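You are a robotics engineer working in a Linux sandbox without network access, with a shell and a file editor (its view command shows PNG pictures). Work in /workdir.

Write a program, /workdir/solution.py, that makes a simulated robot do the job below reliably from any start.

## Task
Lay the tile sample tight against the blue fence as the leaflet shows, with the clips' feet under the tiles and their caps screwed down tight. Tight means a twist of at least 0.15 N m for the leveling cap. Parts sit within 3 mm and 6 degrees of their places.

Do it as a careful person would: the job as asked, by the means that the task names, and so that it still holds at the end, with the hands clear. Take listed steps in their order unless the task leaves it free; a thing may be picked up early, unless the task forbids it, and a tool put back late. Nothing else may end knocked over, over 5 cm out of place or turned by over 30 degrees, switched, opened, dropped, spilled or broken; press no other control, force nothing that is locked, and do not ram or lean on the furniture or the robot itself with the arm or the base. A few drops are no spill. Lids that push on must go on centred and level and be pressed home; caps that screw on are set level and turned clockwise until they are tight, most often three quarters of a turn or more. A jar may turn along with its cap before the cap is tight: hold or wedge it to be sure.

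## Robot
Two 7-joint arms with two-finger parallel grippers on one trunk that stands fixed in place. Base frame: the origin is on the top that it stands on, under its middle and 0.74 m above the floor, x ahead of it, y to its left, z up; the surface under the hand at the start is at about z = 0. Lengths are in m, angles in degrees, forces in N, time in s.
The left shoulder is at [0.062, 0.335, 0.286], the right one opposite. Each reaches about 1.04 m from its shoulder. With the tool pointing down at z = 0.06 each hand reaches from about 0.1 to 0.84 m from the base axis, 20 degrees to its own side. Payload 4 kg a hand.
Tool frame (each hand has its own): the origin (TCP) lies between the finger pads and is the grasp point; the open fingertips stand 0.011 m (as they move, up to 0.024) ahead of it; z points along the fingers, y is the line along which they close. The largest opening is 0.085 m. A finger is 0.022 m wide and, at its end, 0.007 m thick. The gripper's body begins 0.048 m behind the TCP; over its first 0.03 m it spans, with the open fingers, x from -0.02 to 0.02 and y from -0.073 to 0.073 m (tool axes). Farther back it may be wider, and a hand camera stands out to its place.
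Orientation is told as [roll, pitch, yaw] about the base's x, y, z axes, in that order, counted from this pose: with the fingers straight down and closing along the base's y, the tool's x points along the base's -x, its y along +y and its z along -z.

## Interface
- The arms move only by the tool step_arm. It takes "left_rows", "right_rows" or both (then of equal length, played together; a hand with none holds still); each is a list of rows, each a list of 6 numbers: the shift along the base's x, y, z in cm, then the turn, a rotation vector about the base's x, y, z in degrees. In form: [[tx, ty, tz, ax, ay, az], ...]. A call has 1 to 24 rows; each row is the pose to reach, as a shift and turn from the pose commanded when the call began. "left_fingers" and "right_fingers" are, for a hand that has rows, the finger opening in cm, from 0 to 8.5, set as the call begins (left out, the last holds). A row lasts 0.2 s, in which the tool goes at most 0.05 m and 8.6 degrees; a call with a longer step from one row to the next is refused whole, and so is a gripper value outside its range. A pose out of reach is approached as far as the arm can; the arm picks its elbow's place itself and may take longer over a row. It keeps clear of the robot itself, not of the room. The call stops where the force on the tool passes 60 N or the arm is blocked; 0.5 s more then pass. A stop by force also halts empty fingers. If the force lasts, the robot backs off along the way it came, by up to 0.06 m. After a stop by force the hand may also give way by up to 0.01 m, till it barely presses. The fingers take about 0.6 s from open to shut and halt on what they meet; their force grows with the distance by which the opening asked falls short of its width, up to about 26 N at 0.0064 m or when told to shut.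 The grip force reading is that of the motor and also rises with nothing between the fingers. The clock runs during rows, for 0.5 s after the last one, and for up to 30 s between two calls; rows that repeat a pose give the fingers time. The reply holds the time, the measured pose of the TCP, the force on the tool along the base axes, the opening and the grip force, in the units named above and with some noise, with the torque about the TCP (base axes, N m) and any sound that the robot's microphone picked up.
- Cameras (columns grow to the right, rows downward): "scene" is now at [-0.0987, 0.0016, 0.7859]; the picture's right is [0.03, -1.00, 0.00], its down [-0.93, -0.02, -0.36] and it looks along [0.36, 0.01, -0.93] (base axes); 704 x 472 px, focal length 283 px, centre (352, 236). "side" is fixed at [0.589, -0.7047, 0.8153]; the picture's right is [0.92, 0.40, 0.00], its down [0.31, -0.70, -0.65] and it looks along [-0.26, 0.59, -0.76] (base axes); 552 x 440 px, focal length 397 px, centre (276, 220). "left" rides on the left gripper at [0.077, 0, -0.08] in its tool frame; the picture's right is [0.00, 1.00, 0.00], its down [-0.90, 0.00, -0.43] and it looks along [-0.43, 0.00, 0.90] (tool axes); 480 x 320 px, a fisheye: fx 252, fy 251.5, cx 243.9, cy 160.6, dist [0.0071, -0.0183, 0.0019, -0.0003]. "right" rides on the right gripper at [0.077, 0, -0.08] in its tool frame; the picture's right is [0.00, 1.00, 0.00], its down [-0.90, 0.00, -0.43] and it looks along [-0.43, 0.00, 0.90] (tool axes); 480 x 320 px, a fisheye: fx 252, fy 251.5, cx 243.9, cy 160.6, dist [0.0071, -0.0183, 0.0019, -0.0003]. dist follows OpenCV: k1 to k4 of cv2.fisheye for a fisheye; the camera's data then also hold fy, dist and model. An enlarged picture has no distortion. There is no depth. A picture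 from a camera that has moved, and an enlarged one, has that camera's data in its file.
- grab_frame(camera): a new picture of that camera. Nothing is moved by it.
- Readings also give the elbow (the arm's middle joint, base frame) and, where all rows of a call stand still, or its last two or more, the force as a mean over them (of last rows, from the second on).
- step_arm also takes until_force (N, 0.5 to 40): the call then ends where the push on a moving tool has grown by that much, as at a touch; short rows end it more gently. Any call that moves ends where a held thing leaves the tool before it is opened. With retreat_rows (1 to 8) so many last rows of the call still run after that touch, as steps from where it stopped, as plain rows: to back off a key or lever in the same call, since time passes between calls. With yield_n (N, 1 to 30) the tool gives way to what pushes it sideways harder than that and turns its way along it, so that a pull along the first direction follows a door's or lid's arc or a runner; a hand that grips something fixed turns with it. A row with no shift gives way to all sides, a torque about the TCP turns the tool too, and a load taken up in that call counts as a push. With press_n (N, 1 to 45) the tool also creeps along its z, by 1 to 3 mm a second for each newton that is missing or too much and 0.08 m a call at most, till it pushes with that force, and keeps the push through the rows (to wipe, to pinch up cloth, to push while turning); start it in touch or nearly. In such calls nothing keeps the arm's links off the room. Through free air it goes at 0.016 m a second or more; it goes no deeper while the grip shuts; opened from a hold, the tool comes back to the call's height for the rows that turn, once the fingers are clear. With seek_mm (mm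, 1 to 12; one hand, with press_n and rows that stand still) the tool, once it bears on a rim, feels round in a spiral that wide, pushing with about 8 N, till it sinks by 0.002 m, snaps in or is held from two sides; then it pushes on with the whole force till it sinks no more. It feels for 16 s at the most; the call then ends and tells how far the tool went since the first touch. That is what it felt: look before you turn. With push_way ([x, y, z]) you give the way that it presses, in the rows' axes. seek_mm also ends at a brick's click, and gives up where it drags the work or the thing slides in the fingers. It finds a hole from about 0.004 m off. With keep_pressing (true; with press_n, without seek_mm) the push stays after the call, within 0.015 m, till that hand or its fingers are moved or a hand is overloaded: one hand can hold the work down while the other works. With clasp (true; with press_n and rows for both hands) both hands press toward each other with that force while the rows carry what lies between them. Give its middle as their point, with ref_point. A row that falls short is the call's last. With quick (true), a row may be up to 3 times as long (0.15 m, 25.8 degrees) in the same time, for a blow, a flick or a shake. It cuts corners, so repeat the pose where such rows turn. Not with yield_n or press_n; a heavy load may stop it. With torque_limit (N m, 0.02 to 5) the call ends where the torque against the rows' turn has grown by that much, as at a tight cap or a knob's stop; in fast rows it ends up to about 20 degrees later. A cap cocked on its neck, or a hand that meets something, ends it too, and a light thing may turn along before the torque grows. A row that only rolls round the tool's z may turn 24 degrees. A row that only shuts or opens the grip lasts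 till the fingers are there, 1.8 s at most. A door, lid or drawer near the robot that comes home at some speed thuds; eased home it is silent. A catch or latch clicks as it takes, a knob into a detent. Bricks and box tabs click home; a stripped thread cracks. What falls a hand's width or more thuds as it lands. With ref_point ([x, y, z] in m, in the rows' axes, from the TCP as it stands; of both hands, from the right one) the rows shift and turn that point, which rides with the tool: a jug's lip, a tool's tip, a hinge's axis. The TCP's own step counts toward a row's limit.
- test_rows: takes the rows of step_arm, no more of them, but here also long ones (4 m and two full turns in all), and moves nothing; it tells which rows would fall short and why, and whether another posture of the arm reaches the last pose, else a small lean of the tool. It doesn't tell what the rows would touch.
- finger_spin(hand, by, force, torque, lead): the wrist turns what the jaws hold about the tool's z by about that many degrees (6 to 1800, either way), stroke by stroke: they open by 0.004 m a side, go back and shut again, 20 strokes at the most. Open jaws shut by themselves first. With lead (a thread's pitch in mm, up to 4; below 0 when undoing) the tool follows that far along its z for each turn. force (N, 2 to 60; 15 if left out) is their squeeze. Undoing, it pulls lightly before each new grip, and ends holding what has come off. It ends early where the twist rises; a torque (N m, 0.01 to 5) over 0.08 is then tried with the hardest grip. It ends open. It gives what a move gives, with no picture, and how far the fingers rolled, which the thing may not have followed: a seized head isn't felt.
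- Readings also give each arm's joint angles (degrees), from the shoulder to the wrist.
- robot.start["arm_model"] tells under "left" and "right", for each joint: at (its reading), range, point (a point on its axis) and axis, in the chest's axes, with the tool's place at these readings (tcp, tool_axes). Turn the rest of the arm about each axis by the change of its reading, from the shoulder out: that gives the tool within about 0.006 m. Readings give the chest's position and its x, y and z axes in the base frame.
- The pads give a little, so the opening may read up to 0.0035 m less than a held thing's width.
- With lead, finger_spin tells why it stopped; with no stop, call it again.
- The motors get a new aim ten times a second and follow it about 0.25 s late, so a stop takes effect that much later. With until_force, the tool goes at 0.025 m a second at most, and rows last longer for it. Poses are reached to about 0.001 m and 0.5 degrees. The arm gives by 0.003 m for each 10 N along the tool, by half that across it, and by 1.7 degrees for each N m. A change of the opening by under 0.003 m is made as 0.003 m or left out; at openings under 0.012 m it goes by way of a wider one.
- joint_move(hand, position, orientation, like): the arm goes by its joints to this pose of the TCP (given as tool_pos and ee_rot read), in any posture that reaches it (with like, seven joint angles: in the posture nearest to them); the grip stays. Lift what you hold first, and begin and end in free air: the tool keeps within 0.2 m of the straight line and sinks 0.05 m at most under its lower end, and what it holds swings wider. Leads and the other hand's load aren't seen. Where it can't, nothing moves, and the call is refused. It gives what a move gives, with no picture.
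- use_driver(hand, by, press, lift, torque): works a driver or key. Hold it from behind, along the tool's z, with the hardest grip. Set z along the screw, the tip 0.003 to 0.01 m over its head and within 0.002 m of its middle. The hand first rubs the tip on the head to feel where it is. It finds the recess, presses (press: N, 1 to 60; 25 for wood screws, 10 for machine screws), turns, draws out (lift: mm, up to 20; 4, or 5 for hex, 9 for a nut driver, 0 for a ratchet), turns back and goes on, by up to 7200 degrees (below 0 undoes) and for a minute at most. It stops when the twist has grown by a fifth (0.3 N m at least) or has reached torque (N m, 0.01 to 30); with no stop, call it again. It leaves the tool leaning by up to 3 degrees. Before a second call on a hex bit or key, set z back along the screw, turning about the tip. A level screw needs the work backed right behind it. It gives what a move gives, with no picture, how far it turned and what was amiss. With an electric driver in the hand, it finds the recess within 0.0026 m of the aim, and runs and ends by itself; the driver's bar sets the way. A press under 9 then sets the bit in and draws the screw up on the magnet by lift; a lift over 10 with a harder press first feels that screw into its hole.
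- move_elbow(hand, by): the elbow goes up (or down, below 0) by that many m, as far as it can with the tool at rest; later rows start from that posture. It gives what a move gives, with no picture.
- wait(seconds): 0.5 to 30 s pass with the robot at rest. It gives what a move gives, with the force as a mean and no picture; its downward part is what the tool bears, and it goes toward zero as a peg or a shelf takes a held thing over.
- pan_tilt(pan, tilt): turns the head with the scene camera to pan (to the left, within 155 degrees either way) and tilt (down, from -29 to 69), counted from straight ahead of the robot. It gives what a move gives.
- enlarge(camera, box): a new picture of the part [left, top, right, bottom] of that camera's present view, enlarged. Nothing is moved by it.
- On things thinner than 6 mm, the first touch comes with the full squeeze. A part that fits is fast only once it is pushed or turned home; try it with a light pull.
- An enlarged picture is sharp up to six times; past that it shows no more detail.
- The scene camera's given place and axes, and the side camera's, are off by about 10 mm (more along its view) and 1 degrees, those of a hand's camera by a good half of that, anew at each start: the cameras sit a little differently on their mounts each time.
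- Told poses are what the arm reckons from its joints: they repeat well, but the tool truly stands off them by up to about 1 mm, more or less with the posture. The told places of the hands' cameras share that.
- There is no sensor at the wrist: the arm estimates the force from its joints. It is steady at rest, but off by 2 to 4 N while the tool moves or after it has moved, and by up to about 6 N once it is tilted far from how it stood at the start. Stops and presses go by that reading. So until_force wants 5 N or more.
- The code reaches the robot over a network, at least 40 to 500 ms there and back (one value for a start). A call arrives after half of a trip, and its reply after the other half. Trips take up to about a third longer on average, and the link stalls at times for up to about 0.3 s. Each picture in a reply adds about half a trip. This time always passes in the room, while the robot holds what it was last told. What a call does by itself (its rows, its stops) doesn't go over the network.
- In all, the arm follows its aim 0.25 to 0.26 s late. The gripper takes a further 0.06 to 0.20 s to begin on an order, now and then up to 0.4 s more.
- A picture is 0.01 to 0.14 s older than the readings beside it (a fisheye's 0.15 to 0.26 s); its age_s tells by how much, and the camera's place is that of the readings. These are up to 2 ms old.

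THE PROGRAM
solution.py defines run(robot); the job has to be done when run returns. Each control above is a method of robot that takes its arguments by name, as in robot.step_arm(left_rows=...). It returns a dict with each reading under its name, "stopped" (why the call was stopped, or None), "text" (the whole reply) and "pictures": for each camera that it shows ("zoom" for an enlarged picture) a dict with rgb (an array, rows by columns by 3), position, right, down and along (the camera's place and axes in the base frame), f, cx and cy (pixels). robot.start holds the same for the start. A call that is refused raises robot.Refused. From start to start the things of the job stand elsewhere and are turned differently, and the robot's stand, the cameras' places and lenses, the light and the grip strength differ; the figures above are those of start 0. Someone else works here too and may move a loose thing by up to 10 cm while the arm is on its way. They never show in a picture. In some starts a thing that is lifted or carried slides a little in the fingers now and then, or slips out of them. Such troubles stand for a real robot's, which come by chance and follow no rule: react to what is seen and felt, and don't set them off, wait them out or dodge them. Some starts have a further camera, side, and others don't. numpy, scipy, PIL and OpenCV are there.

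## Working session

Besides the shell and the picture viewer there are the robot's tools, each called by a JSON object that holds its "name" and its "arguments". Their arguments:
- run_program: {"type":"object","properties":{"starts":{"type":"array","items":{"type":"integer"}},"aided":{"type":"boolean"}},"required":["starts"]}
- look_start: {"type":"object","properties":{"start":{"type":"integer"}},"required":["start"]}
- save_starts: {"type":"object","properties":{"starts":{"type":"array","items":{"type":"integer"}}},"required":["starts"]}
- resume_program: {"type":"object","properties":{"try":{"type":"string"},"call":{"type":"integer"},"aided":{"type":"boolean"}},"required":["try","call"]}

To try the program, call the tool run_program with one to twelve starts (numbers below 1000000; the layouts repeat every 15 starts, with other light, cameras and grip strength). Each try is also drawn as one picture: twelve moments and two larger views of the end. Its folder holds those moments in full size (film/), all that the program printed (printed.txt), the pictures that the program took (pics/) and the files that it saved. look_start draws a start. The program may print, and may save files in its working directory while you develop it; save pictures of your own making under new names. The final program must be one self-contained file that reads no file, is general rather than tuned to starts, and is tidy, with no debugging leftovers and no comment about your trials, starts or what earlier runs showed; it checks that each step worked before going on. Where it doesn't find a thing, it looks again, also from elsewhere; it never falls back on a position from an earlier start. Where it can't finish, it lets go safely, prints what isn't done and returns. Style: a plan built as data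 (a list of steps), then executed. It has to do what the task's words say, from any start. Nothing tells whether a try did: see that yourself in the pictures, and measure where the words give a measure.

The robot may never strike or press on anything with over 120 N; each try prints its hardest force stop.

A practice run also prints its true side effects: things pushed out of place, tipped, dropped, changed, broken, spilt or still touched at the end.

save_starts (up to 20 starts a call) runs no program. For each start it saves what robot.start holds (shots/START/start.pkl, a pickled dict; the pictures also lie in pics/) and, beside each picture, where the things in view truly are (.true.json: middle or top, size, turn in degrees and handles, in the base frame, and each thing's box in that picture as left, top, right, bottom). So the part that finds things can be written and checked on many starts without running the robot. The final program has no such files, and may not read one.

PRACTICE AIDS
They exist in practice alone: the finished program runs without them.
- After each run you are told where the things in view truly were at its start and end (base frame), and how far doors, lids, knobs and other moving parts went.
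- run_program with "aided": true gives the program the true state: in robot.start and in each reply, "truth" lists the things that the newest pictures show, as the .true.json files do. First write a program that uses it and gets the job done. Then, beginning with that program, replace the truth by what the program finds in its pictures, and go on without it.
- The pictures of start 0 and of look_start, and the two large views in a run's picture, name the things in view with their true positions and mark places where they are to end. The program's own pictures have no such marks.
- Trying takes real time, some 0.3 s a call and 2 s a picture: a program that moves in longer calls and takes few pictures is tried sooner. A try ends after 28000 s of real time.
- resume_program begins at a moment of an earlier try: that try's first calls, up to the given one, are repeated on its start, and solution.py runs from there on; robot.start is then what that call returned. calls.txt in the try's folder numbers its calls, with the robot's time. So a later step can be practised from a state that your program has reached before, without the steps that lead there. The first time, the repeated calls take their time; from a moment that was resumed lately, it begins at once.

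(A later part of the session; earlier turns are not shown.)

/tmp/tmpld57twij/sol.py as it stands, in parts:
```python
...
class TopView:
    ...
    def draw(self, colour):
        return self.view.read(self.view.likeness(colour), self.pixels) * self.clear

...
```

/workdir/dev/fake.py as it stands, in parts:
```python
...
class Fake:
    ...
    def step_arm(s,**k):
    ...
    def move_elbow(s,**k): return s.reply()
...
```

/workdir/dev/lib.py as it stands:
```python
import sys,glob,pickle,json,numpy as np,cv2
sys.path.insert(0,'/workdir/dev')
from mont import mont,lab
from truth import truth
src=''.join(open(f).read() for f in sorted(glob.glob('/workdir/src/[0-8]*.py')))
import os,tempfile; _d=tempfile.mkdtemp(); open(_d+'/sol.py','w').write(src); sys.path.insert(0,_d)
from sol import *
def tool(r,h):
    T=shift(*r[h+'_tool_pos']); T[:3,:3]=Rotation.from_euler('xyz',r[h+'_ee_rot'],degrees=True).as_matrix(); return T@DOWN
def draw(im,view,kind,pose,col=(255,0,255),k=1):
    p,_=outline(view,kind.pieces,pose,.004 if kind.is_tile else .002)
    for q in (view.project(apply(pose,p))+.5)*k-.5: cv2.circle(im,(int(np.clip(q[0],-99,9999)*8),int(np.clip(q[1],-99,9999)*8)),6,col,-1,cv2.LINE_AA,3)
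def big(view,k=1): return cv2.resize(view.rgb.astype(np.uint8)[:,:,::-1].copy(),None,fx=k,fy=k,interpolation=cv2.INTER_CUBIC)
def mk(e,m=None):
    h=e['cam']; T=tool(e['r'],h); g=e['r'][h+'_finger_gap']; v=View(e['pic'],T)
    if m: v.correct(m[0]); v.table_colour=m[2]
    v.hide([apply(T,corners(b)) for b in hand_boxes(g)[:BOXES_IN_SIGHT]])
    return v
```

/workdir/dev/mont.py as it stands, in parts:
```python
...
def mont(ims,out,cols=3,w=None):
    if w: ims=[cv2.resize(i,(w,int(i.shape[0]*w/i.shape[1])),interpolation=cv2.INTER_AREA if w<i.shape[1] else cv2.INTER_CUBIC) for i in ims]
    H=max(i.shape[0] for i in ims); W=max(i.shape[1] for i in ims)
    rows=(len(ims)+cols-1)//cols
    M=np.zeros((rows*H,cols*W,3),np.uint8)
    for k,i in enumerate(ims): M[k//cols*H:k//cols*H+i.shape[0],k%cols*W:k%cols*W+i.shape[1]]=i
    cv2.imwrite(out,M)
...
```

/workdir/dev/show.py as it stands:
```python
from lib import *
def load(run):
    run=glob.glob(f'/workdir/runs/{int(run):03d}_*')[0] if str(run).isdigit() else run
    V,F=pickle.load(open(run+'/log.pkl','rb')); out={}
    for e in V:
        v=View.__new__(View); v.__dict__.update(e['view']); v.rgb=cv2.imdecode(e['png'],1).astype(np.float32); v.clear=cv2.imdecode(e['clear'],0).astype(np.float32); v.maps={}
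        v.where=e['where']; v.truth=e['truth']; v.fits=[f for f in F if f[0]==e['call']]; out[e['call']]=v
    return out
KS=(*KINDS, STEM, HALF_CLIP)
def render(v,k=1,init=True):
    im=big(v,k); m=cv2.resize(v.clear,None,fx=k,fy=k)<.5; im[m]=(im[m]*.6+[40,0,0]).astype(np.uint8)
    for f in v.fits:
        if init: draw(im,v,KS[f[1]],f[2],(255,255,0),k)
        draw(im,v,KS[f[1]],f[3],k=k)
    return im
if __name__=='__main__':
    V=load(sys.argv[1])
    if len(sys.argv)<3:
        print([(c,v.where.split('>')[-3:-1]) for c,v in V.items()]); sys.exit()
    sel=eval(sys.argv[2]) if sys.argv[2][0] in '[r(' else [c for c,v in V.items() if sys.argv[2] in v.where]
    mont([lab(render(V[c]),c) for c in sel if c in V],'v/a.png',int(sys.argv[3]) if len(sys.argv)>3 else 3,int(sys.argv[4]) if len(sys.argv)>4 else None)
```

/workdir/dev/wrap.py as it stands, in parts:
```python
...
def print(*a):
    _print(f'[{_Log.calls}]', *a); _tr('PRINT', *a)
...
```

{"name": "run_program", "arguments": {"starts": [0], "aided": true}}

```text
start 0: the program ran to its end; ended at 777 s after 479 calls; force stops 0; side effects: none; picture: runs/019_start0/film.png
truly, at the start (base frame, m): short green floor tile middle [0.076, 0.124, 0.005], turned -131.0 degrees; short green floor tile middle [0.235, 0.364, 0.005], turned -106.0 degrees; short green floor tile middle [0.362, 0.198, 0.005], turned -61.0 degrees; short green floor tile middle [0.378, 0.373, 0.005], turned -70.0 degrees; long cream floor tile middle [0.493, 0.304, 0.005], turned -97.0 degrees; leveling clip middle [0.07, -0.129, 0.023], turned 156.0 degrees; leveling clip middle [0.216, -0.241, 0.023], turned -148.0 degrees; leveling clip middle [0.333, -0.413, 0.023], turned -95.0 degrees; leveling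 clip middle [0.337, -0.501, 0.023], turned -113.0 degrees; leveling cap middle [0.331, -0.273, 0.014], turned -64.0 degrees; leveling cap middle [0.25, -0.322, 0.014], turned 96.0 degrees; leveling cap middle [0.358, -0.362, 0.014], turned -165.0 degrees; leveling cap middle [0.433, -0.493, 0.014], turned 101.0 degrees; tile leaflet middle [0.561, -0.084, 0.133], turned -86.0 degrees
truly, at the end (base frame, m): short green floor tile middle [0.257, 0.013, 0.02], turned -90.0 degrees; short green floor tile middle [0.257, -0.112, 0.02], turned 90.0 degrees; short green floor tile middle [0.363, -0.112, 0.02], turned -90.0 degrees; short green floor tile middle [0.363, 0.013, 0.02], turned 90.0 degrees; long cream floor tile middle [0.31, -0.05, 0.02], turned 90.0 degrees; leveling clip middle [0.337, 0.012, 0.035], turned -90.0 degrees; leveling clip middle [0.284, 0.013, 0.035], turned -91.0 degrees; leveling clip middle [0.284, -0.113, 0.035], turned -90.0 degrees; leveling clip middle [0.337, -0.113, 0.035], turned -91.0 degrees; leveling cap middle [0.284, 0.013, 0.046], turned 47.0 degrees; leveling cap middle [0.4, -0.282, 0.014], turned -147.0 degrees; leveling cap middle [0.337, -0.113, 0.044], turned 77.0 degrees; leveling cap middle [0.337, 0.012, 0.044], turned -19.0 degrees; tile leaflet middle [0.561, -0.084, 0.133], turned -86.0 degrees
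[390] put on a cap and run it down: the right arm fell short of its pose
[406] put on a cap and run it down: the clip's stem doesn't show
[424] put on a cap and run it down: the clip's stem doesn't show
[444] put on a cap and run it down: the clip's stem doesn't show
[465] put on a cap and run it down: the clip's stem doesn't show
[479] Could not put on a cap and run it down: it went wrong too often.
[479] Not done: put on a cap and run it down; put on a cap and run it down; screw a cap tight; screw a cap tight; screw a cap tight; screw a cap tight; check the sample and clear the hands.
calls 479 sim 776.6 real 816
```

```bash
cd /workdir && grep -n "=====\|fit\|PRINT\|REFUSED" runs/019_start0/trace.txt | cut -c1-200
```

```text
1:===== step 0 look over the table call 0 t 0 real 0
48:===== step 1 lay a green tile against the fence call 61 t 109 real 97
54:    fit green tile agree 1.00 sight 1.00 moved [0.3, -1.0, 0.0] [0.0, 0.0, 0.1] err [-0.2, 0.1, -0.0] yaw -0.2 tilt 0.0/0
62:    fit green tile agree 0.90 sight 0.57 moved [-0.0, -0.1, -0.1] [0.0, 0.0, 0.0] err [-0.2, -0.0, -0.1] yaw -1.0 tilt 0.2/0
63:    fit green tile agree 0.88 sight 0.58 moved [0.2, 0.3, -1.0] [1.0, 0.0, 0.0] err [-0.0, 0.4, -1.0] yaw -1.0 tilt 1.0/0
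80:    fit green tile agree 1.00 sight 1.00 moved [0.7, 0.2, 0.0] [0.0, 0.0, -0.1] err [0.4, -0.2, 0.5] yaw -0.0 tilt 0.0/0
82:===== step 2 lay a green tile against the fence call 94 t 166 real 151
87:    fit green tile agree 1.00 sight 1.00 moved [-0.3, 0.0, 0.0] [0.0, 0.0, 0.0] err [-0.4, -0.9, 0.0] yaw -0.1 tilt 0.0/0
93:    fit green tile agree 0.82 sight 0.58 moved [0.0, 0.7, -0.0] [-0.0, 0.0, 0.0] err [-0.3, -0.2, 0.2] yaw 1.0 tilt 0.2/0
94:    fit green tile agree 0.82 sight 0.58 moved [-0.2, 1.4, -0.9] [1.3, -0.0, 0.0] err [-0.5, 0.6, -0.7] yaw 1.0 tilt 1.2/0
111:    fit green tile agree 0.99 sight 1.00 moved [0.2, 0.3, 0.0] [0.0, 0.0, -0.0] err [0.2, -0.1, 0.5] yaw 0.0 tilt 0.0/0
113:===== step 3 slide a clip under the first row call 124 t 209 real 194
118:    fit clip agree 0.86 sight 1.00 moved [0.3, 0.2, 0.0] [0.0, 0.0, 0.6] err [-0.1, 0.5, 0.0] yaw 0.7 tilt 0.0/0
125:    fit clip agree 0.89 sight 0.41 moved [-0.2, -0.2, -0.0] [0.0, 0.0, -0.5] err [-0.2, -0.1, 0.3] yaw -0.3 tilt 0.3/0
126:    fit clip agree 1.00 sight 0.42 moved [-0.3, -0.2, -0.7] [0.0, 1.4, -0.6] err [-0.2, -0.1, -0.4] yaw -0.4 tilt 1.4/0
136:    fit clip agree 0.86 sight 1.00 moved [-0.4, -0.0, 0.0] [0.0, 0.0, -0.7] err [-0.6, -0.4, 0.0] yaw -0.6 tilt 0.0/0
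138:===== step 4 slide a clip under the first row call 145 t 240 real 223
145:    fit clip agree 1.00 sight 1.00 moved [-0.3, 0.4, 0.0] [0.0, 0.0, 0.1] err [-0.3, -0.1, 0.0] yaw -0.3 tilt 0.0/0
151:    fit clip agree 0.93 sight 0.41 moved [-0.5, 0.1, 0.0] [0.0, 0.1, 0.1] err [-0.2, 0.1, -0.7] yaw -0.9 tilt 0.2/0
152:    fit clip agree 1.00 sight 0.41 moved [-1.4, 0.0, -1.7] [0.0, 0.3, 0.4] err [-1.1, 0.0, -2.4] yaw -0.6 tilt 0.4/0
162:    fit clip agree 1.00 sight 1.00 moved [-0.1, -0.6, 0.0] [0.0, 0.0, 0.3] err [-0.4, -0.5, 0.0] yaw -0.8 tilt 0.0/0
164:===== step 5 lay the cream tile call 168 t 275 real 254
170:    fit cream tile agree 1.00 sight 0.75 moved [0.2, -0.5, 0.0] [0.0, 0.0, -0.1] err [0.2, -0.4, 0.0] yaw -0.0 tilt 0.0/0
178:    fit cream tile agree 0.95 sight 0.53 moved [-0.4, 0.2, 0.0] [0.0, -0.0, -0.0] err [-0.7, 1.2, 0.1] yaw -0.0 tilt 0.3/0
179:    fit cream tile agree 0.95 sight 0.52 moved [-0.4, 0.2, 1.7] [1.1, -0.0, -0.0] err [-0.7, 1.1, 1.8] yaw -0.0 tilt 0.9/0
197:    fit cream tile agree 1.00 sight 0.90 moved [-0.6, 0.5, 0.0] [0.0, 0.0, -0.0] err [0.3, 0.6, 0.5] yaw 0.1 tilt 0.0/0
199:===== step 6 slide a clip under the cream tile call 203 t 330 real 301
204:    fit clip agree 0.99 sight 1.00 moved [-0.3, 0.2, 0.0] [0.0, 0.0, 0.3] err [-0.8, 0.9, 0.0] yaw 0.2 tilt 0.0/0
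211:    fit clip agree 0.89 sight 0.40 moved [0.5, -0.2, -0.1] [-0.0, -0.0, -0.5] err [-0.5, 0.4, 0.2] yaw -0.4 tilt 0.3/0
212:    fit clip agree 0.98 sight 0.41 moved [0.0, -0.3, -1.7] [0.0, 0.7, -0.3] err [-1.0, 0.3, -1.4] yaw -0.2 tilt 0.8/0
222:    fit clip agree 1.00 sight 1.00 moved [-0.8, -0.3, 0.0] [0.0, 0.0, -0.2] err [-0.0, -0.8, 0.0] yaw -0.1 tilt 0.0/0
224:===== step 7 slide a clip under the cream tile call 224 t 357 real 326
230:    fit clip agree 0.96 sight 1.00 moved [0.2, -0.2, 0.0] [0.0, 0.0, -1.1] err [-0.8, 0.0, 0.0] yaw -0.6 tilt 0.0/0
236:    fit clip agree 1.00 sight 0.40 moved [-0.6, 0.1, -0.1] [-0.0, 0.1, 0.3] err [-1.3, -0.4, -0.3] yaw 0.0 tilt 0.3/0
237:    fit clip agree 1.00 sight 0.40 moved [-1.7, 0.1, -1.5] [0.0, -0.7, 0.3] err [-2.4, -0.4, -1.7] yaw -0.0 tilt 0.8/0
247:    fit clip agree 0.96 sight 1.00 moved [-0.4, -0.1, 0.0] [0.0, 0.0, -0.4] err [0.3, 0.1, 0.0] yaw -0.5 tilt 0.0/0
249:===== step 8 lay a green tile in the last row call 246 t 390 real 355
254:    fit green tile agree 1.00 sight 1.00 moved [0.1, -0.3, 0.0] [0.0, 0.0, 0.3] err [0.4, -0.4, 0.0] yaw 0.4 tilt 0.0/0
260:    fit green tile agree 0.81 sight 0.75 moved [0.6, -0.1, -0.2] [0.1, -0.0, -0.0] err [0.5, -1.3, 0.4] yaw -0.2 tilt 0.2/0
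261:    fit green tile agree 0.96 sight 0.78 moved [0.1, -0.7, -1.9] [-0.8, 0.0, 0.0] err [0.1, -1.9, -1.3] yaw -0.2 tilt 0.9/0
278:    fit green tile agree 1.00 sight 0.94 moved [-0.7, 0.1, 0.0] [0.0, 0.0, -0.0] err [0.2, -0.7, 0.5] yaw -0.1 tilt 0.0/0
280:===== step 9 lay a green tile in the last row call 276 t 434 real 400
285:    fit green tile agree 0.97 sight 1.00 moved [-0.3, -0.7, 0.0] [0.0, 0.0, 0.1] err [0.7, -0.2, 0.0] yaw -0.2 tilt 0.0/0
292:    fit green tile agree 0.94 sight 0.77 moved [0.2, 0.0, -0.2] [-0.0, 0.0, 0.0] err [0.1, -0.0, -0.2] yaw -0.1 tilt 0.3/0
293:    fit green tile agree 0.94 sight 0.78 moved [0.1, 0.5, -1.4] [0.6, -0.0, -0.0] err [0.0, 0.5, -1.4] yaw -0.1 tilt 0.3/0
310:    fit green tile agree 1.00 sight 0.94 moved [-0.7, 0.3, 0.0] [0.0, 0.0, -0.1] err [0.0, -0.4, 0.5] yaw -0.2 tilt 0.0/0
312:===== step 10 put on a cap and run it down call 307 t 483 real 445
319:    fit cap agree 1.00 sight 1.00 moved [0.3, 0.1, 0.0] [0.0, 0.0, -0.1] err [-0.4, -0.4, 0.0] yaw -11.1 tilt 0.0/0
326:    fit cap agree 0.81 sight 0.47 moved [0.0, 0.1, -0.1] [-0.0, -0.0, -0.0] err [0.4, -0.3, -0.4] yaw -10.2 tilt 0.3/0
327:    fit cap agree 1.00 sight 0.47 moved [0.5, -0.2, -1.5] [-0.4, -1.6, -0.0] err [0.9, -0.5, -1.8] yaw -10.2 tilt 1.3/0
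328:    fit clip agree 0.83 sight 1.00 moved [0.9, 0.2, 0.0] [0.0, 0.0, -0.0] err [0.5, -0.7, 0.0] yaw -0.8 tilt 0.0/0
345:===== step 11 put on a cap and run it down call 337 t 544 real 531
352:    fit cap agree 1.00 sight 1.00 moved [0.1, -0.1, 0.0] [0.0, 0.0, 1.3] err [-0.5, 0.0, 0.0] yaw 75.6 tilt 0.0/0
359:    fit cap agree 0.72 sight 0.47 moved [0.2, 0.1, -0.1] [-0.0, -0.0, 0.0] err [-0.0, -0.8, -0.4] yaw 75.0 tilt 0.1/0
360:    fit cap agree 0.94 sight 0.48 moved [0.5, -0.3, -1.5] [-1.1, -1.8, 0.0] err [0.3, -1.2, -1.8] yaw 75.0 tilt 2.2/0
361:    fit clip agree 0.85 sight 1.00 moved [0.6, 0.2, 0.0] [0.0, 0.0, 0.0] err [0.2, -0.3, 0.0] yaw 0.2 tilt 0.0/0
378:===== step 12 put on a cap and run it down call 366 t 604 real 610
384:    fit cap agree 1.00 sight 1.00 moved [0.2, 0.5, 0.0] [0.0, 0.0, -1.0] err [-0.6, -0.5, 0.0] yaw -27.7 tilt 0.0/0
391:    fit cap agree 0.67 sight 0.48 moved [0.5, 0.7, -0.3] [-0.0, -0.1, -0.0] err [-0.2, 0.4, 0.2] yaw -27.2 tilt 0.4/0
392:    fit cap agree 0.74 sight 0.48 moved [1.2, -0.2, -1.3] [-0.9, -3.2, -0.0] err [0.5, -0.4, -0.8] yaw -27.1 tilt 3.7/0
393:    fit clip agree 0.85 sight 1.00 moved [0.2, 0.3, 0.0] [0.0, 0.0, -0.0] err [0.4, -0.8, 0.0] yaw -0.3 tilt 0.0/0
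405:PRINT put on a cap and run it down: the right arm fell short of its pose
414:    fit cap agree 1.00 sight 1.00 moved [-0.0, -0.6, 0.0] [0.0, 0.0, 5.1] err [0.1, -0.7, 0.0] yaw -0.8 tilt 0.0/0
421:    fit cap agree 0.62 sight 0.53 moved [-0.2, -0.4, -0.3] [-0.0, 0.0, 0.0] err [-0.3, -1.4, -0.2] yaw -6.0 tilt 0.4/0
422:    fit cap agree 0.64 sight 0.54 moved [1.7, 0.5, -1.9] [0.2, -0.8, -0.0] err [1.6, -0.5, -1.8] yaw -6.0 tilt 1.2/0
423:    fit clip agree 0.37 sight 1.00 moved [2.6, 1.2, 0.0] [0.0, 0.0, 0.0] err [3.0, 0.4, 0.0] yaw 0.7 tilt 0.0/0
424:PRINT put on a cap and run it down: the clip's stem doesn't show
427:    fit cap agree 0.65 sight 0.51 moved [0.7, -0.5, 0.2] [-0.0, -0.0, 0.0] err [-0.7, -0.4, 0.3] yaw -5.8 tilt 0.4/0
428:    fit cap agree 0.65 sight 0.52 moved [1.0, -1.0, -0.5] [-0.5, -0.3, 0.0] err [-0.4, -0.9, -0.4] yaw -5.8 tilt 0.7/0
437:    fit cap agree 0.95 sight 1.00 moved [0.4, -0.6, 0.0] [0.0, 0.0, 0.9] err [0.3, 0.2, 0.0] yaw -7.6 tilt 0.0/0
443:    fit cap agree 0.68 sight 0.47 moved [0.2, 0.7, -0.4] [-0.0, -0.1, -0.0] err [0.6, 0.4, -0.4] yaw -8.5 tilt 0.3/0
444:    fit cap agree 0.78 sight 0.47 moved [0.8, -0.1, -1.5] [-0.8, -2.8, -0.0] err [1.2, -0.4, -1.5] yaw -8.5 tilt 3.1/0
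445:    fit clip agree 0.43 sight 1.00 moved [2.0, -0.2, 0.0] [0.0, 0.0, 0.0] err [2.5, -1.0, 0.0] yaw 0.7 tilt 0.0/0
446:PRINT put on a cap and run it down: the clip's stem doesn't show
449:    fit cap agree 0.59 sight 0.46 moved [-0.6, -0.4, 0.0] [-0.0, -0.0, 0.0] err [-0.2, -0.3, 0.3] yaw -8.9 tilt 0.1/0
450:    fit cap agree 0.80 sight 0.57 moved [-0.7, 4.0, 0.2] [-23.7, -0.1, 0.0] err [-0.3, 4.1, 0.4] yaw -6.6 tilt 23.8/0
461:    fit cap agree 0.98 sight 1.00 moved [0.1, -0.5, 0.0] [0.0, 0.0, 4.6] err [-0.7, -0.2, 0.0] yaw -8.0 tilt 0.0/0
467:    fit cap agree 0.69 sight 0.48 moved [0.6, 0.6, -0.2] [-0.0, -0.1, 0.0] err [0.5, 1.1, -0.5] yaw -12.0 tilt 0.2/0
468:    fit cap agree 0.77 sight 0.48 moved [1.2, -0.3, -1.3] [-0.9, -3.3, -0.0] err [1.2, 0.2, -1.6] yaw -12.0 tilt 3.5/0
469:    fit clip agree 0.38 sight 1.00 moved [2.0, -0.6, 0.0] [0.0, 0.0, 0.0] err [2.4, -1.4, 0.0] yaw 0.7 tilt 0.0/0
470:PRINT put on a cap and run it down: the clip's stem doesn't show
473:    fit cap agree 0.60 sight 0.48 moved [-0.5, -0.6, 0.1] [-0.0, -0.0, 0.0] err [-0.4, -0.8, -0.5] yaw -11.9 tilt 0.2/0
474:    fit cap agree 0.81 sight 0.59 moved [-1.6, 3.6, 0.1] [-22.9, -6.2, 0.0] err [-1.5, 3.5, -0.5] yaw -10.6 tilt 23.8/0
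485:    fit cap agree 0.95 sight 1.00 moved [0.6, -0.4, 0.0] [0.0, 0.0, 5.1] err [0.0, 0.5, 0.0] yaw -4.5 tilt 0.0/0
492:    fit cap agree 0.67 sight 0.48 moved [0.5, 0.6, -0.2] [-0.0, -0.1, -0.0] err [0.1, 0.1, -0.3] yaw -9.2 tilt 0.1/0
493:    fit cap agree 0.77 sight 0.48 moved [0.9, -0.1, -1.1] [-0.9, -3.3, -0.0] err [0.5, -0.6, -1.2] yaw -9.1 tilt 3.4/0
494:    fit clip agree 0.38 sight 1.00 moved [1.8, 0.2, 0.0] [0.0, 0.0, 0.0] err [2.3, -0.6, 0.0] yaw 0.7 tilt 0.0/0
495:PRINT put on a cap and run it down: the clip's stem doesn't show
498:    fit cap agree 0.60 sight 0.48 moved [-0.5, -0.5, 0.0] [-0.0, -0.0, 0.0] err [-0.3, -1.1, -0.1] yaw -9.1 tilt 0.4/0
499:    fit cap agree 0.81 sight 0.59 moved [-1.6, 3.8, 0.1] [-22.9, -6.1, 0.0] err [-1.5, 3.3, -0.0] yaw -7.7 tilt 24.1/0
512:PRINT Could not put on a cap and run it down: it went wrong too often.
513:PRINT Not done: put on a cap and run it down; put on a cap and run it down; screw a cap tight; screw a cap tight; screw a cap tight; screw a cap tight; check the sample and clear the hands.
```

```bash
cd /workdir && awk '/===== step 10/,/===== step 11/' runs/019_start0/trace.txt | cut -c1-230 | sed 's/put_on_cap>//'
```

```text
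===== step 10 put on a cap and run it down call 307 t 483 real 445
309 486s R fetch>approach>travel>follow 10 {'right_fingers': 4.8} [0.3572, -0.3626, 0.1051] [0.0, -0.2, 120.3] F [0.5, -1.0, -2.1] Tz 0.0 g 0.0484 q [7, 19, 18, 130, -11, 32, -41]  
310 grab_frame fetch>approach>look>picture {'camera': 'right'}
312 489s R fetch>approach>travel>follow 5 {'right_fingers': 4.8} [0.4321, -0.4938, 0.1043] [-0.1, 0.0, 121.7] F [0.7, 0.8, -2.7] Tz 0.04 g 0.0484 q [-12, 29, 17, 112, -13, 41, -22]  
313 grab_frame fetch>approach>look>picture {'camera': 'right'}
314 492s R fetch>take>follow 6 {'right_fingers': 4.8} [0.4321, -0.4932, 0.0552] [0.0, 0.1, 135.1] F [0.6, -0.6, -1.3] Tz 0.03 g 0.0484 q [-16, 35, 11, 114, -12, 32, -10]  
315 enlarge fetch>take>close_view>picture {'camera': 'right', 'box': [130, 85, 340, 295]}
    fit cap agree 1.00 sight 1.00 moved [0.3, 0.1, 0.0] [0.0, 0.0, -0.1] err [-0.4, -0.4, 0.0] yaw -11.1 tilt 0.0/0
316 494s R fetch>take>lower>bear 6 {'until_force': 6.0} [0.4321, -0.4936, 0.0326] [0.0, 0.1, 135.0] F [0.2, 0.8, -0.9] Tz 0.05 g 0.0484 q [-17, 38, 10, 114, -13, 29, -9]  
317 495s R fetch>take>fingers 1 {'right_fingers': 0} [0.4322, -0.4935, 0.0327] [0.0, 0.1, 135.1] F [0.2, 0.9, -0.9] Tz 0.05 g 0.026 q [-17, 38, 10, 114, -13, 29, -9]  
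318 497s R fetch>take>rise>glide>follow 5  [0.4324, -0.493, 0.105] [0.0, 0.1, 135.1] F [0.4, 0.1, -3.1] Tz -0.06 g 0.026 q [-14, 29, 13, 111, -10, 41, -12]  
320 503s R carry>travel>follow 24  [0.3962, -0.1068, 0.1047] [-0.1, 0.1, -56.3] F [-0.7, -0.8, -2.0] Tz 0.04 g 0.026 q [10, 33, -33, 110, 25, 44, 66]  
321 505s R carry>travel>follow 7  [0.3656, 0.0045, 0.1043] [0.2, 0.4, -15.2] F [0.5, 0.2, -2.2] Tz 0.0 g 0.026 q [20, 41, -43, 101, 34, 52, 87]  
322 enlarge carry>close_view>picture {'camera': 'right', 'box': [129, 110, 339, 320]}
    fit cap agree 0.81 sight 0.47 moved [0.0, 0.1, -0.1] [-0.0, -0.0, -0.0] err [0.4, -0.3, -0.4] yaw -10.2 tilt 0.3/0
    fit cap agree 1.00 sight 0.47 moved [0.5, -0.2, -1.5] [-0.4, -1.6, -0.0] err [0.9, -0.5, -1.8] yaw -10.2 tilt 1.3/0
    fit clip agree 0.83 sight 1.00 moved [0.9, 0.2, 0.0] [0.0, 0.0, -0.0] err [0.5, -0.7, 0.0] yaw -0.8 tilt 0.0/0
323 506s R glide>follow 3  [0.3368, 0.0125, 0.106] [-0.2, -0.1, -15.3] F [1.0, 0.0, -0.4] Tz 0.06 g 0.026 q [24, 40, -42, 103, 34, 51, 83]  
324 507s R set_down>settle>glide>follow 2  [0.3363, 0.0126, 0.0965] [-0.2, -0.1, -15.3] F [0.2, 0.0, -0.4] Tz 0.03 g 0.026 q [24, 41, -42, 104, 35, 50, 82]  
325 509s R set_down>lower>bear 7 {'until_force': 6.0} [0.3371, 0.0129, 0.0681] [-0.2, -0.1, -15.3] F [-0.8, -0.2, -2.0] Tz 0.03 g 0.026 q [26, 43, -39, 105, 37, 46, 80]  
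326 511s R put_on_cap 4 {'press_n': 5} [0.3373, 0.0134, 0.0674] [-0.2, -0.1, -15.3] F [-2.0, -1.5, 6.3] Tz 0.06 g 0.026 q [26, 43, -39, 105, 38, 46, 80]  
327 517s R put_on_cap 11 {'press_n': 5} [0.3368, 0.012, 0.0656] [-0.2, -0.3, 115.3] F [-0.9, 0.3, 4.6] Tz -0.02 g 0.026 q [66, 37, 23, 107, -22, 40, -95]  
328 519s R fingers 1 {'right_fingers': 3.73} [0.3368, 0.0118, 0.0658] [-0.2, -0.2, 115.4] F [0.5, 0.7, -2.6] Tz -0.07 g 0.0368 q [66, 37, 23, 107, -22, 40, -95]  
329 523s R follow 12  [0.3375, 0.0119, 0.0622] [0.1, 0.0, -14.9] F [0.3, 1.4, -1.8] Tz 0.02 g 0.0368 q [15, 54, -59, 105, 56, 56, 66]  
330 524s R fingers 1 {'right_fingers': 0} [0.3373, 0.0122, 0.063] [0.2, 0.0, -14.9] F [0.0, 1.4, 0.7] Tz 0.06 g 0.0267 q [15, 53, -59, 105, 56, 56, 66]  
331 530s R put_on_cap 11 {'press_n': 5} [0.3367, 0.0123, 0.0612] [0.1, -0.1, 115.0] F [-0.7, 1.2, 4.5] Tz 0.0 g 0.0267 q [53, 37, 3, 106, -3, 37, -113]  
332 532s R fingers 1 {'right_fingers': 3.73} [0.3367, 0.0122, 0.0614] [0.2, -0.1, 115.0] F [0.6, 0.9, -1.5] Tz -0.03 g 0.0379 q [53, 37, 3, 106, -3, 37, -113]  
333 536s R follow 12  [0.3383, 0.0111, 0.0584] [0.1, 0.2, -15.1] F [0.3, 0.3, -1.8] Tz 0.0 g 0.0377 q [12, 60, -68, 105, 63, 64, 60]  
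334 537s R fingers 1 {'right_fingers': 0} [0.3382, 0.0121, 0.0612] [0.1, 0.2, -15.1] F [-0.6, 0.3, 3.4] Tz 0.01 g 0.0267 q [12, 60, -68, 105, 63, 64, 60]  
335 541s R put_on_cap 11  [0.3367, 0.0116, 0.06] [-0.1, -0.2, 115.3] F [-0.8, 3.0, 4.1] Tz 0.02 g 0.0267 q [76, 41, 39, 108, -37, 44, -82]  
336 542s R fingers 1 {'right_fingers': 3.73} [0.3367, 0.0118, 0.0602] [0.1, -0.1, 115.3] F [0.2, 1.8, -1.3] Tz -0.07 g 0.0377 q [76, 42, 39, 108, -37, 44, -82]  
337 544s R rise>glide>follow 3  [0.3362, 0.0104, 0.0915] [0.0, -0.1, 115.3] F [0.0, 0.4, -1.9] Tz -0.18 g 0.0377 q [78, 38, 41, 107, -33, 48, -84]  
   laid [('gr', [-0.7, -0.2, 0.0], np.float64(-0.1)), ('gr', [-0.2, -0.3, 0.0], np.float64(-0.0)), ('cl', [-0.6, -0.2, 0.0], np.float64(-0.7)), ('cl', [0.1, 0.6, 0.0], np.float64(0.3)), ('cr', [0.6, -0.5, 0.0], np.float64(-0.0)), 
===== step 11 put on a cap and run it down call 337 t 544 real 531
```

```bash
cd /workdir && awk '/===== step 11/,/PRINT/' runs/019_start0/trace.txt | grep -v "fetch\|fit\|laid" | cut -c1-230 | sed 's/put_on_cap>//'
```

```text
===== step 11 put on a cap and run it down call 337 t 544 real 531
349 564s R carry>travel>follow 24  [0.3777, -0.1834, 0.1041] [0.1, 0.0, -77.2] F [1.4, 0.0, -1.0] Tz 0.03 g 0.026 q [10, 25, -19, 121, 14, 36, 64]  
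350 566s R carry>travel>follow 8  [0.3631, -0.128, 0.1043] [-0.1, 0.1, -30.1] F [0.6, -0.2, -2.3] Tz -0.06 g 0.026 q [10, 29, -32, 118, 24, 40, 92]  
351 enlarge carry>close_view>picture {'camera': 'right', 'box': [128, 110, 338, 320]}
352 568s R glide>follow 3  [0.3366, -0.113, 0.106] [-0.1, 0.2, -30.2] F [0.1, -0.5, -1.8] Tz 0.02 g 0.026 q [14, 28, -32, 120, 23, 39, 88]  
353 569s R set_down>settle>glide>follow 2  [0.3359, -0.1128, 0.0959] [-0.1, 0.2, -30.2] F [-0.5, 0.6, -1.4] Tz -0.03 g 0.026 q [15, 29, -31, 120, 25, 37, 87]  
354 571s R set_down>lower>bear 7 {'until_force': 6.0} [0.3367, -0.1128, 0.0676] [-0.1, 0.1, -30.2] F [-0.7, 0.4, -1.5] Tz 0.17 g 0.026 q [17, 32, -28, 122, 28, 32, 84]  
355 572s R put_on_cap 4 {'press_n': 5} [0.3371, -0.1124, 0.0673] [-0.1, 0.1, -30.2] F [-1.9, -0.1, 4.2] Tz 0.16 g 0.026 q [17, 32, -28, 122, 28, 32, 84]  
356 579s R put_on_cap 11 {'press_n': 5} [0.3366, -0.1131, 0.0657] [0.1, -0.1, 100.0] F [0.6, 0.4, 8.0] Tz 0.13 g 0.026 q [64, 32, 35, 124, -34, 33, -83]  
357 580s R fingers 1 {'right_fingers': 3.73} [0.3365, -0.113, 0.0659] [0.0, -0.1, 100.0] F [0.9, -0.2, -1.3] Tz 0.06 g 0.0372 q [64, 32, 35, 124, -34, 33, -83]  
358 584s R follow 12  [0.3373, -0.1145, 0.0624] [0.3, -0.1, -30.3] F [0.1, -0.2, -1.9] Tz -0.12 g 0.0372 q [13, 35, -34, 123, 37, 33, 76]  
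359 585s R fingers 1 {'right_fingers': 0} [0.3375, -0.1143, 0.0629] [0.3, -0.1, -30.4] F [0.3, -0.3, 0.6] Tz -0.13 g 0.0265 q [13, 35, -34, 123, 36, 33, 76]  
360 592s R put_on_cap 11 {'press_n': 5} [0.3366, -0.1127, 0.0612] [0.0, 0.0, 100.0] F [-0.7, 1.5, 4.7] Tz -0.01 g 0.0265 q [59, 32, 29, 124, -30, 31, -88]  
361 593s R fingers 1 {'right_fingers': 3.73} [0.3365, -0.1127, 0.0614] [0.0, -0.1, 100.0] F [-0.5, 0.0, -2.4] Tz 0.02 g 0.0377 q [59, 32, 29, 124, -30, 31, -88]  
362 597s R follow 12  [0.3377, -0.1148, 0.0587] [0.0, 0.1, -30.2] F [-0.3, -1.0, -2.2] Tz 0.08 g 0.0377 q [10, 37, -39, 122, 42, 35, 71]  
363 598s R fingers 1 {'right_fingers': 0} [0.3379, -0.114, 0.0613] [0.1, 0.0, -30.3] F [-1.1, -1.0, 3.4] Tz 0.03 g 0.0267 q [9, 37, -40, 122, 41, 35, 71]  
364 602s R put_on_cap 11  [0.3363, -0.1129, 0.0597] [-0.3, -0.5, 99.8] F [-0.3, 1.4, 4.6] Tz 0.08 g 0.0267 q [58, 32, 28, 125, -30, 30, -87]  
365 603s R fingers 1 {'right_fingers': 3.73} [0.3363, -0.1128, 0.0599] [-0.3, -0.5, 99.9] F [0.4, -0.5, -1.3] Tz 0.05 g 0.0368 q [58, 32, 28, 125, -30, 30, -87]  
366 604s R rise>glide>follow 3  [0.3355, -0.1142, 0.092] [-0.2, -0.1, 99.9] F [1.2, -0.1, -2.9] Tz -0.09 g 0.0368 q [62, 28, 33, 123, -25, 36, -92]  
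===== step 12 put on a cap and run it down call 366 t 604 real 610
377 623s R carry>travel>follow 24  [0.3406, -0.0621, 0.1052] [0.5, 0.3, -62.1] F [0.6, 0.2, -1.4] Tz 0.02 g 0.0267 q [29, 29, -20, 114, 15, 39, 60]  
378 625s R carry>travel>follow 8  [0.3142, 0.0046, 0.1047] [0.3, -0.2, -15.5] F [-0.2, -0.3, -1.5] Tz 0.04 g 0.0267 q [31, 34, -31, 108, 25, 44, 89]  
379 enlarge carry>close_view>picture {'camera': 'right', 'box': [129, 110, 339, 320]}
380 626s R glide>follow 3  [0.2835, 0.0112, 0.1053] [0.2, 0.2, -15.5] F [0.7, 0.2, -2.1] Tz 0.04 g 0.0267 q [34, 33, -32, 110, 24, 44, 85]  
381 628s R set_down>settle>glide>follow 2  [0.2836, 0.0112, 0.0956] [0.2, 0.2, -15.6] F [0.3, 0.1, -2.6] Tz 0.0 g 0.0267 q [35, 34, -31, 110, 25, 42, 84]  
382 630s R set_down>lower>bear 7 {'until_force': 6.0} [0.2838, 0.0118, 0.0679] [0.1, 0.2, -15.5] F [-1.4, 0.4, -0.5] Tz 0.17 g 0.0267 q [37, 37, -29, 112, 28, 38, 82]  
383 631s R put_on_cap 4 {'press_n': 5} [0.2838, 0.012, 0.0677] [0.3, 0.2, -15.5] F [-1.9, 0.5, 4.4] Tz 0.16 g 0.0267 q [37, 37, -29, 112, 28, 38, 82]  
384 638s R put_on_cap 11 {'press_n': 5} [0.2846, 0.0118, 0.0664] [0.1, -0.1, 114.6] F [-1.7, -0.4, 3.3] Tz 0.0 g 0.0267 q [80, 37, 34, 113, -32, 39, -92]  
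385 639s R fingers 1 {'right_fingers': 3.73} [0.2845, 0.0116, 0.0665] [0.1, -0.1, 114.6] F [-0.3, 0.1, -2.0] Tz -0.02 g 0.0368 q [80, 37, 34, 113, -32, 39, -92]  
386 643s R follow 12  [0.2846, 0.0123, 0.0642] [0.2, -0.1, -15.3] F [0.4, -0.1, -3.9] Tz -0.11 g 0.0368 q [22, 47, -54, 111, 52, 49, 61]  
387 644s R fingers 1 {'right_fingers': 0} [0.2847, 0.0122, 0.064] [0.2, -0.1, -15.4] F [0.5, -0.1, -3.8] Tz -0.11 g 0.026 q [22, 47, -54, 111, 51, 49, 61]  
388 651s R put_on_cap 11 {'press_n': 5} [0.2844, 0.0128, 0.0621] [0.1, -0.2, 114.9] F [-1.8, 0.5, 7.1] Tz 0.0 g 0.026 q [64, 34, 10, 113, -10, 34, -112]  
389 653s R fingers 1 {'right_fingers': 3.73} [0.2842, 0.0128, 0.0623] [0.1, -0.2, 114.9] F [1.3, 0.6, -1.1] Tz -0.06 g 0.0372 q [64, 34, 10, 113, -10, 34, -112]  
390 656s R follow 12  [0.2858, 0.011, 0.0583] [0.2, 0.0, -15.5] F [0.0, -0.3, -2.0] Tz 0.15 g 0.0372 q [15, 59, -70, 111, 65, 62, 49]  
PRINT put on a cap and run it down: the right arm fell short of its pose
```

View /workdir/runs/019_start0/film.png

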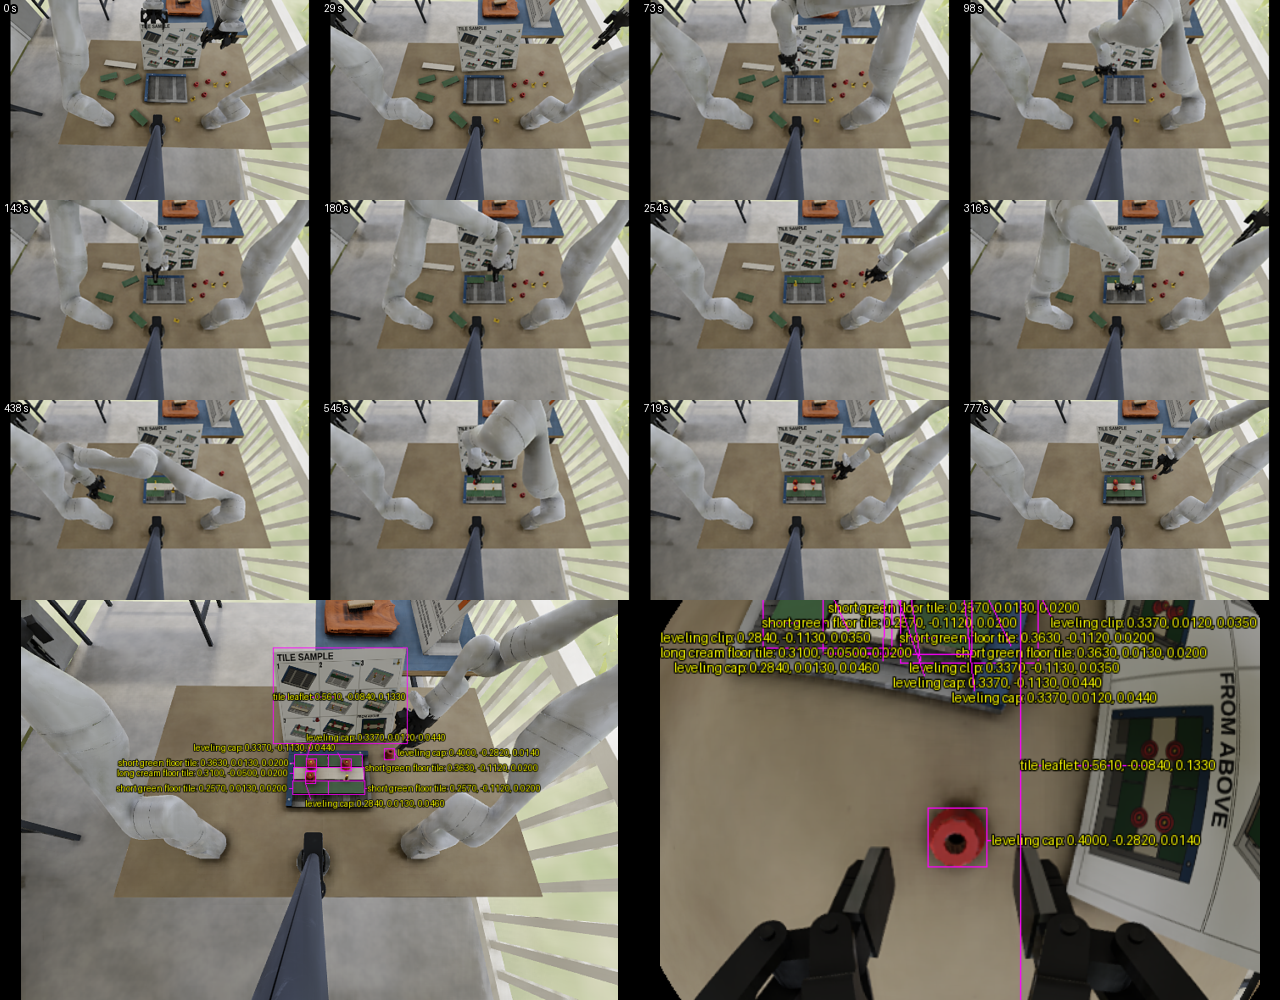

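```bash
cd /workdir && cat > solution.py <<'E'
import numpy as np
def run(robot):
    def go(tag, rows, **k):
        r = robot.step_arm(right_rows=rows, **k)
        print(tag, round(r['time_s']), r['right_tool_pos'], r['right_ee_rot'], r['right_force'], r['right_torque'][2], r['right_finger_gap'], np.round(r['right_joint angles']).astype(int).tolist(), r['stopped'] or '')
        return r
    Z=[[0]*6]
    def roll(a, step=22, dz=0):
        n=int(np.ceil(abs(a)/step)); return [[0,0,dz*i/n,0,0,a*i/n] for i in range(1,n+1)]
    go('open', Z, right_fingers=3.73)
    go('still', Z*3)
    go('roll 10', roll(10,5))
    go('roll 40', roll(40))
    go('roll 180', roll(180))
    go('still', Z*3)
    go('roll -230 open', roll(-230))
    go('still', Z*3)
    go('roll 230 open', roll(230))
    go('still', Z*3)
    go('roll -230 slow', roll(-230,10))
    go('roll 230 slow', roll(230,10))
    r=robot.move_elbow(hand='right',by=0.2); print(r['text'][:600])
    go('roll -115', roll(-115))
    go('roll -115', roll(-115))
    r=robot.move_elbow(hand='right',by=0.2); print(r['text'][:600])
E
sed -n 325,330p runs/019_start0/calls.txt | cut -c1-200
```

```text
325 509.4 s step_arm
326 510.8 s step_arm
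327 517.4 s step_arm
328 518.9 s step_arm
329 522.8 s step_arm
330 523.9 s step_arm
```

{"name": "resume_program", "arguments": {"try": "019_start0", "call": 327, "aided": true}}

```text
start 0: the program ran to its end; ended at 558 s after 16 calls; force stops 0; side effects: none; picture: runs/020_start0/film.png
truly, at the start (base frame, m): short green floor tile middle [0.076, 0.124, 0.005], turned -131.0 degrees; short green floor tile middle [0.235, 0.364, 0.005], turned -106.0 degrees; short green floor tile middle [0.362, 0.198, 0.005], turned -61.0 degrees; short green floor tile middle [0.378, 0.373, 0.005], turned -70.0 degrees; long cream floor tile middle [0.493, 0.304, 0.005], turned -97.0 degrees; leveling clip middle [0.07, -0.129, 0.023], turned 156.0 degrees; leveling clip middle [0.216, -0.241, 0.023], turned -148.0 degrees; leveling clip middle [0.333, -0.413, 0.023], turned -95.0 degrees; leveling clip middle [0.337, -0.501, 0.023], turned -113.0 degrees; leveling cap middle [0.331, -0.273, 0.014], turned -64.0 degrees; leveling cap middle [0.25, -0.322, 0.014], turned 96.0 degrees; leveling cap middle [0.358, -0.362, 0.014], turned -165.0 degrees; leveling cap middle [0.433, -0.493, 0.014], turned 101.0 degrees; tile leaflet middle [0.561, -0.084, 0.133], turned -86.0 degrees
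truly, at the end (base frame, m): short green floor tile middle [0.258, 0.013, 0.02], turned -90.0 degrees; short green floor tile middle [0.258, -0.112, 0.02], turned 90.0 degrees; short green floor tile middle [0.363, -0.112, 0.02], turned -90.0 degrees; short green floor tile middle [0.363, 0.013, 0.02], turned 90.0 degrees; long cream floor tile middle [0.311, -0.05, 0.02], turned 90.0 degrees; leveling clip middle [0.337, 0.012, 0.035], turned -90.0 degrees; leveling clip middle [0.284, 0.013, 0.035], turned -90.0 degrees; leveling clip middle [0.284, -0.113, 0.035], turned -90.0 degrees; leveling clip middle [0.337, -0.113, 0.035], turned -90.0 degrees; leveling cap middle [0.331, -0.273, 0.014], turned -64.0 degrees; leveling cap middle [0.25, -0.322, 0.014], turned 96.0 degrees; leveling cap middle [0.358, -0.362, 0.014], turned -165.0 degrees; leveling cap middle [0.337, 0.012, 0.047], turned 81.0 degrees; tile leaflet middle [0.561, -0.084, 0.133], turned -86.0 degrees
2 [0.3362, 0.0107, 0.0618] [-0.2, 0.1, 165.1] [1.5, 1.4, -1.8] 0.01 0.0368 [46, 37, -7, 107, 7, 36, -72] 
roll 180 526 [0.337, 0.0111, 0.0617] [0.0, 0.0, -15.1] [-0.3, 0.6, -2.6] 0.04 0.0368 [11, 64, -75, 105, 68, 70, 57] 
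still 527 [0.337, 0.0111, 0.0617] [0.0, 0.0, -15.1] [-0.2, 0.7, -2.3] 0.06 0.0368 [11, 64, -75, 105, 68, 70, 57] 
roll -230 open 531 [0.3368, 0.0104, 0.0621] [0.0, 0.2, 114.7] [1.2, 0.6, -1.8] -0.1 0.0368 [75, 40, 36, 108, -34, 43, -85] 
still 532 [0.3369, 0.0105, 0.0623] [0.0, 0.2, 114.8] [1.3, 0.6, -1.7] -0.1 0.0368 [75, 40, 36, 108, -34, 43, -85] 
roll 230 open 536 [0.3376, 0.011, 0.0625] [0.1, -0.1, -14.7] [0.0, 0.1, -2.0] -0.02 0.0368 [18, 50, -54, 105, 52, 53, 69] 
still 537 [0.3367, 0.0112, 0.0624] [0.0, 0.0, -15.0] [-0.1, 0.3, -1.7] 0.01 0.0368 [18, 50, -54, 105, 51, 53, 69] 
roll -230 slow 542 [0.3372, 0.0111, 0.0624] [0.0, 0.1, 114.8] [1.0, 0.2, -2.7] 0.03 0.0368 [56, 37, 7, 107, -7, 37, -110] 
roll 230 slow 548 [0.3368, 0.0103, 0.0618] [0.1, 0.0, -14.9] [0.1, 1.3, -2.1] 0.01 0.0368 [18, 50, -54, 106, 52, 52, 69] 
time_s: 550.3
left_tool_pos: [0.3972, 0.6126, 0.3396]
left_ee_rot: [-0.3, 0.3, -49.8]
left_force: [-0.6, 0.1, -0.3]
left_torque: [-0.01, -0.13, -0.03]
left_finger_gap: 0.0204
left_finger_force: 0.1
left_joint angles: [-4.4, 22.8, 54.3, 80.2, -18.0, 86.4, -72.5]
left_elbow: [0.2261, 0.351, 0.6719]
right_tool_pos: [0.336, 0.0107, 0.0619]
right_ee_rot: [0.1, 0.0, -15.2]
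right_force: [0.6, -0.5, -3.0]
right_torque: [0.16, -0.05, -0.03]
right_finger_gap: 0.0368
right_finger_force: 0.1
right_joint angles: [48.6, 36.7, -3.2, 106.8, 3.2, 36.5, 111.1]
right_elbow: [0.2299, -0.1451, 0.624]
right hand ou
roll -115 552 [0.3362, 0.0112, 0.062] [-0.1, 0.0, -130.5] [0.0, 1.0, -2.6] 0.1 0.0368 [86, 48, 57, 108, -51, 53, 45] 
roll -115 555 [0.3366, 0.0108, 0.0625] [-0.1, 0.2, 115.0] [0.6, -0.5, -1.1] 0.03 0.0368 [96, 67, 84, 108, -70, 78, -56] 
time_s: 558.1
left_tool_pos: [0.3972, 0.6126, 0.3396]
left_ee_rot: [-0.2, 0.2, -49.8]
left_force: [-0.6, 0.3, -0.3]
left_torque: [-0.05, -0.14, -0.04]
left_finger_gap: 0.0204
left_finger_force: 0.1
left_joint angles: [-4.4, 22.8, 54.3, 80.2, -18.0, 86.4, -72.5]
left_elbow: [0.2258, 0.351, 0.672]
right_tool_pos: [0.3366, 0.0105, 0.062]
right_ee_rot: [0.1, 0.0, 114.9]
right_force: [0.0, -0.3, -0.9]
right_torque: [0.05, -0.18, 0.03]
right_finger_gap: 0.0368
right_finger_force: 0.0
right_joint angles: [64.2, 37.4, 19.7, 107.2, -19.3, 38.6, -98.0]
right_elbow: [0.1771, -0.1009, 0.6188]
right hand o
```

```bash
cd /workdir && head -5 runs/020_start0/printed.txt
```

```text
open 519 [0.3368, 0.0119, 0.0659] [-0.2, -0.2, 115.4] [0.5, 0.7, -2.6] -0.07 0.0368 [66, 37, 23, 107, -22, 40, -95] 
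still 520 [0.3368, 0.012, 0.066] [-0.2, -0.2, 115.4] [0.4, 0.6, -2.8] -0.07 0.0368 [66, 37, 23, 107, -22, 40, -95] 
roll 10 521 [0.3363, 0.0106, 0.062] [0.1, 0.0, 124.9] [1.5, 0.3, -1.5] -0.11 0.0368 [65, 38, 21, 107, -20, 39, -88] 
roll 40 522 [0.3362, 0.0107, 0.0618] [-0.2, 0.1, 165.1] [1.5, 1.4, -1.8] 0.01 0.0368 [46, 37, -7, 107, 7, 36, -72] 
roll 180 526 [0.337, 0.0111, 0.0617] [0.0, 0.0, -15.1] [-0.3, 0.6, -2.6] 0.04 0.0368 [11, 64, -75, 105, 68, 70, 57] 
```

```bash
cd /workdir; cd dev && cat > t1.py <<'E'
from show import *
V=load(19)
out=[]
sel=[c for c,v in V.items() if 'carry' in v.where and 'cap' in v.where or 'recover' in v.where]
print(sel)
for c in sel[:6]:
    v=V[c]
    im=np.clip(big(v,3)*1.5,0,255).astype(np.uint8)
    m=cv2.resize(v.clear,None,fx=3,fy=3)<.5; im[m]=(im[m]*.8+[40,0,0]).astype(np.uint8)
    for f,col in zip(v.fits,[(255,255,0),(255,0,255),(0,255,0)]): draw(im,v,KS[f[1]],f[3],col,3)
    out.append(lab(im[100:1050,380:1050].copy(),c))
mont(out,'/workdir/v/a.png',3)
E
python3 t1.py
```

```text
[322, 351, 379, 406, 409, 424, 427, 444, 447, 465, 468]
```

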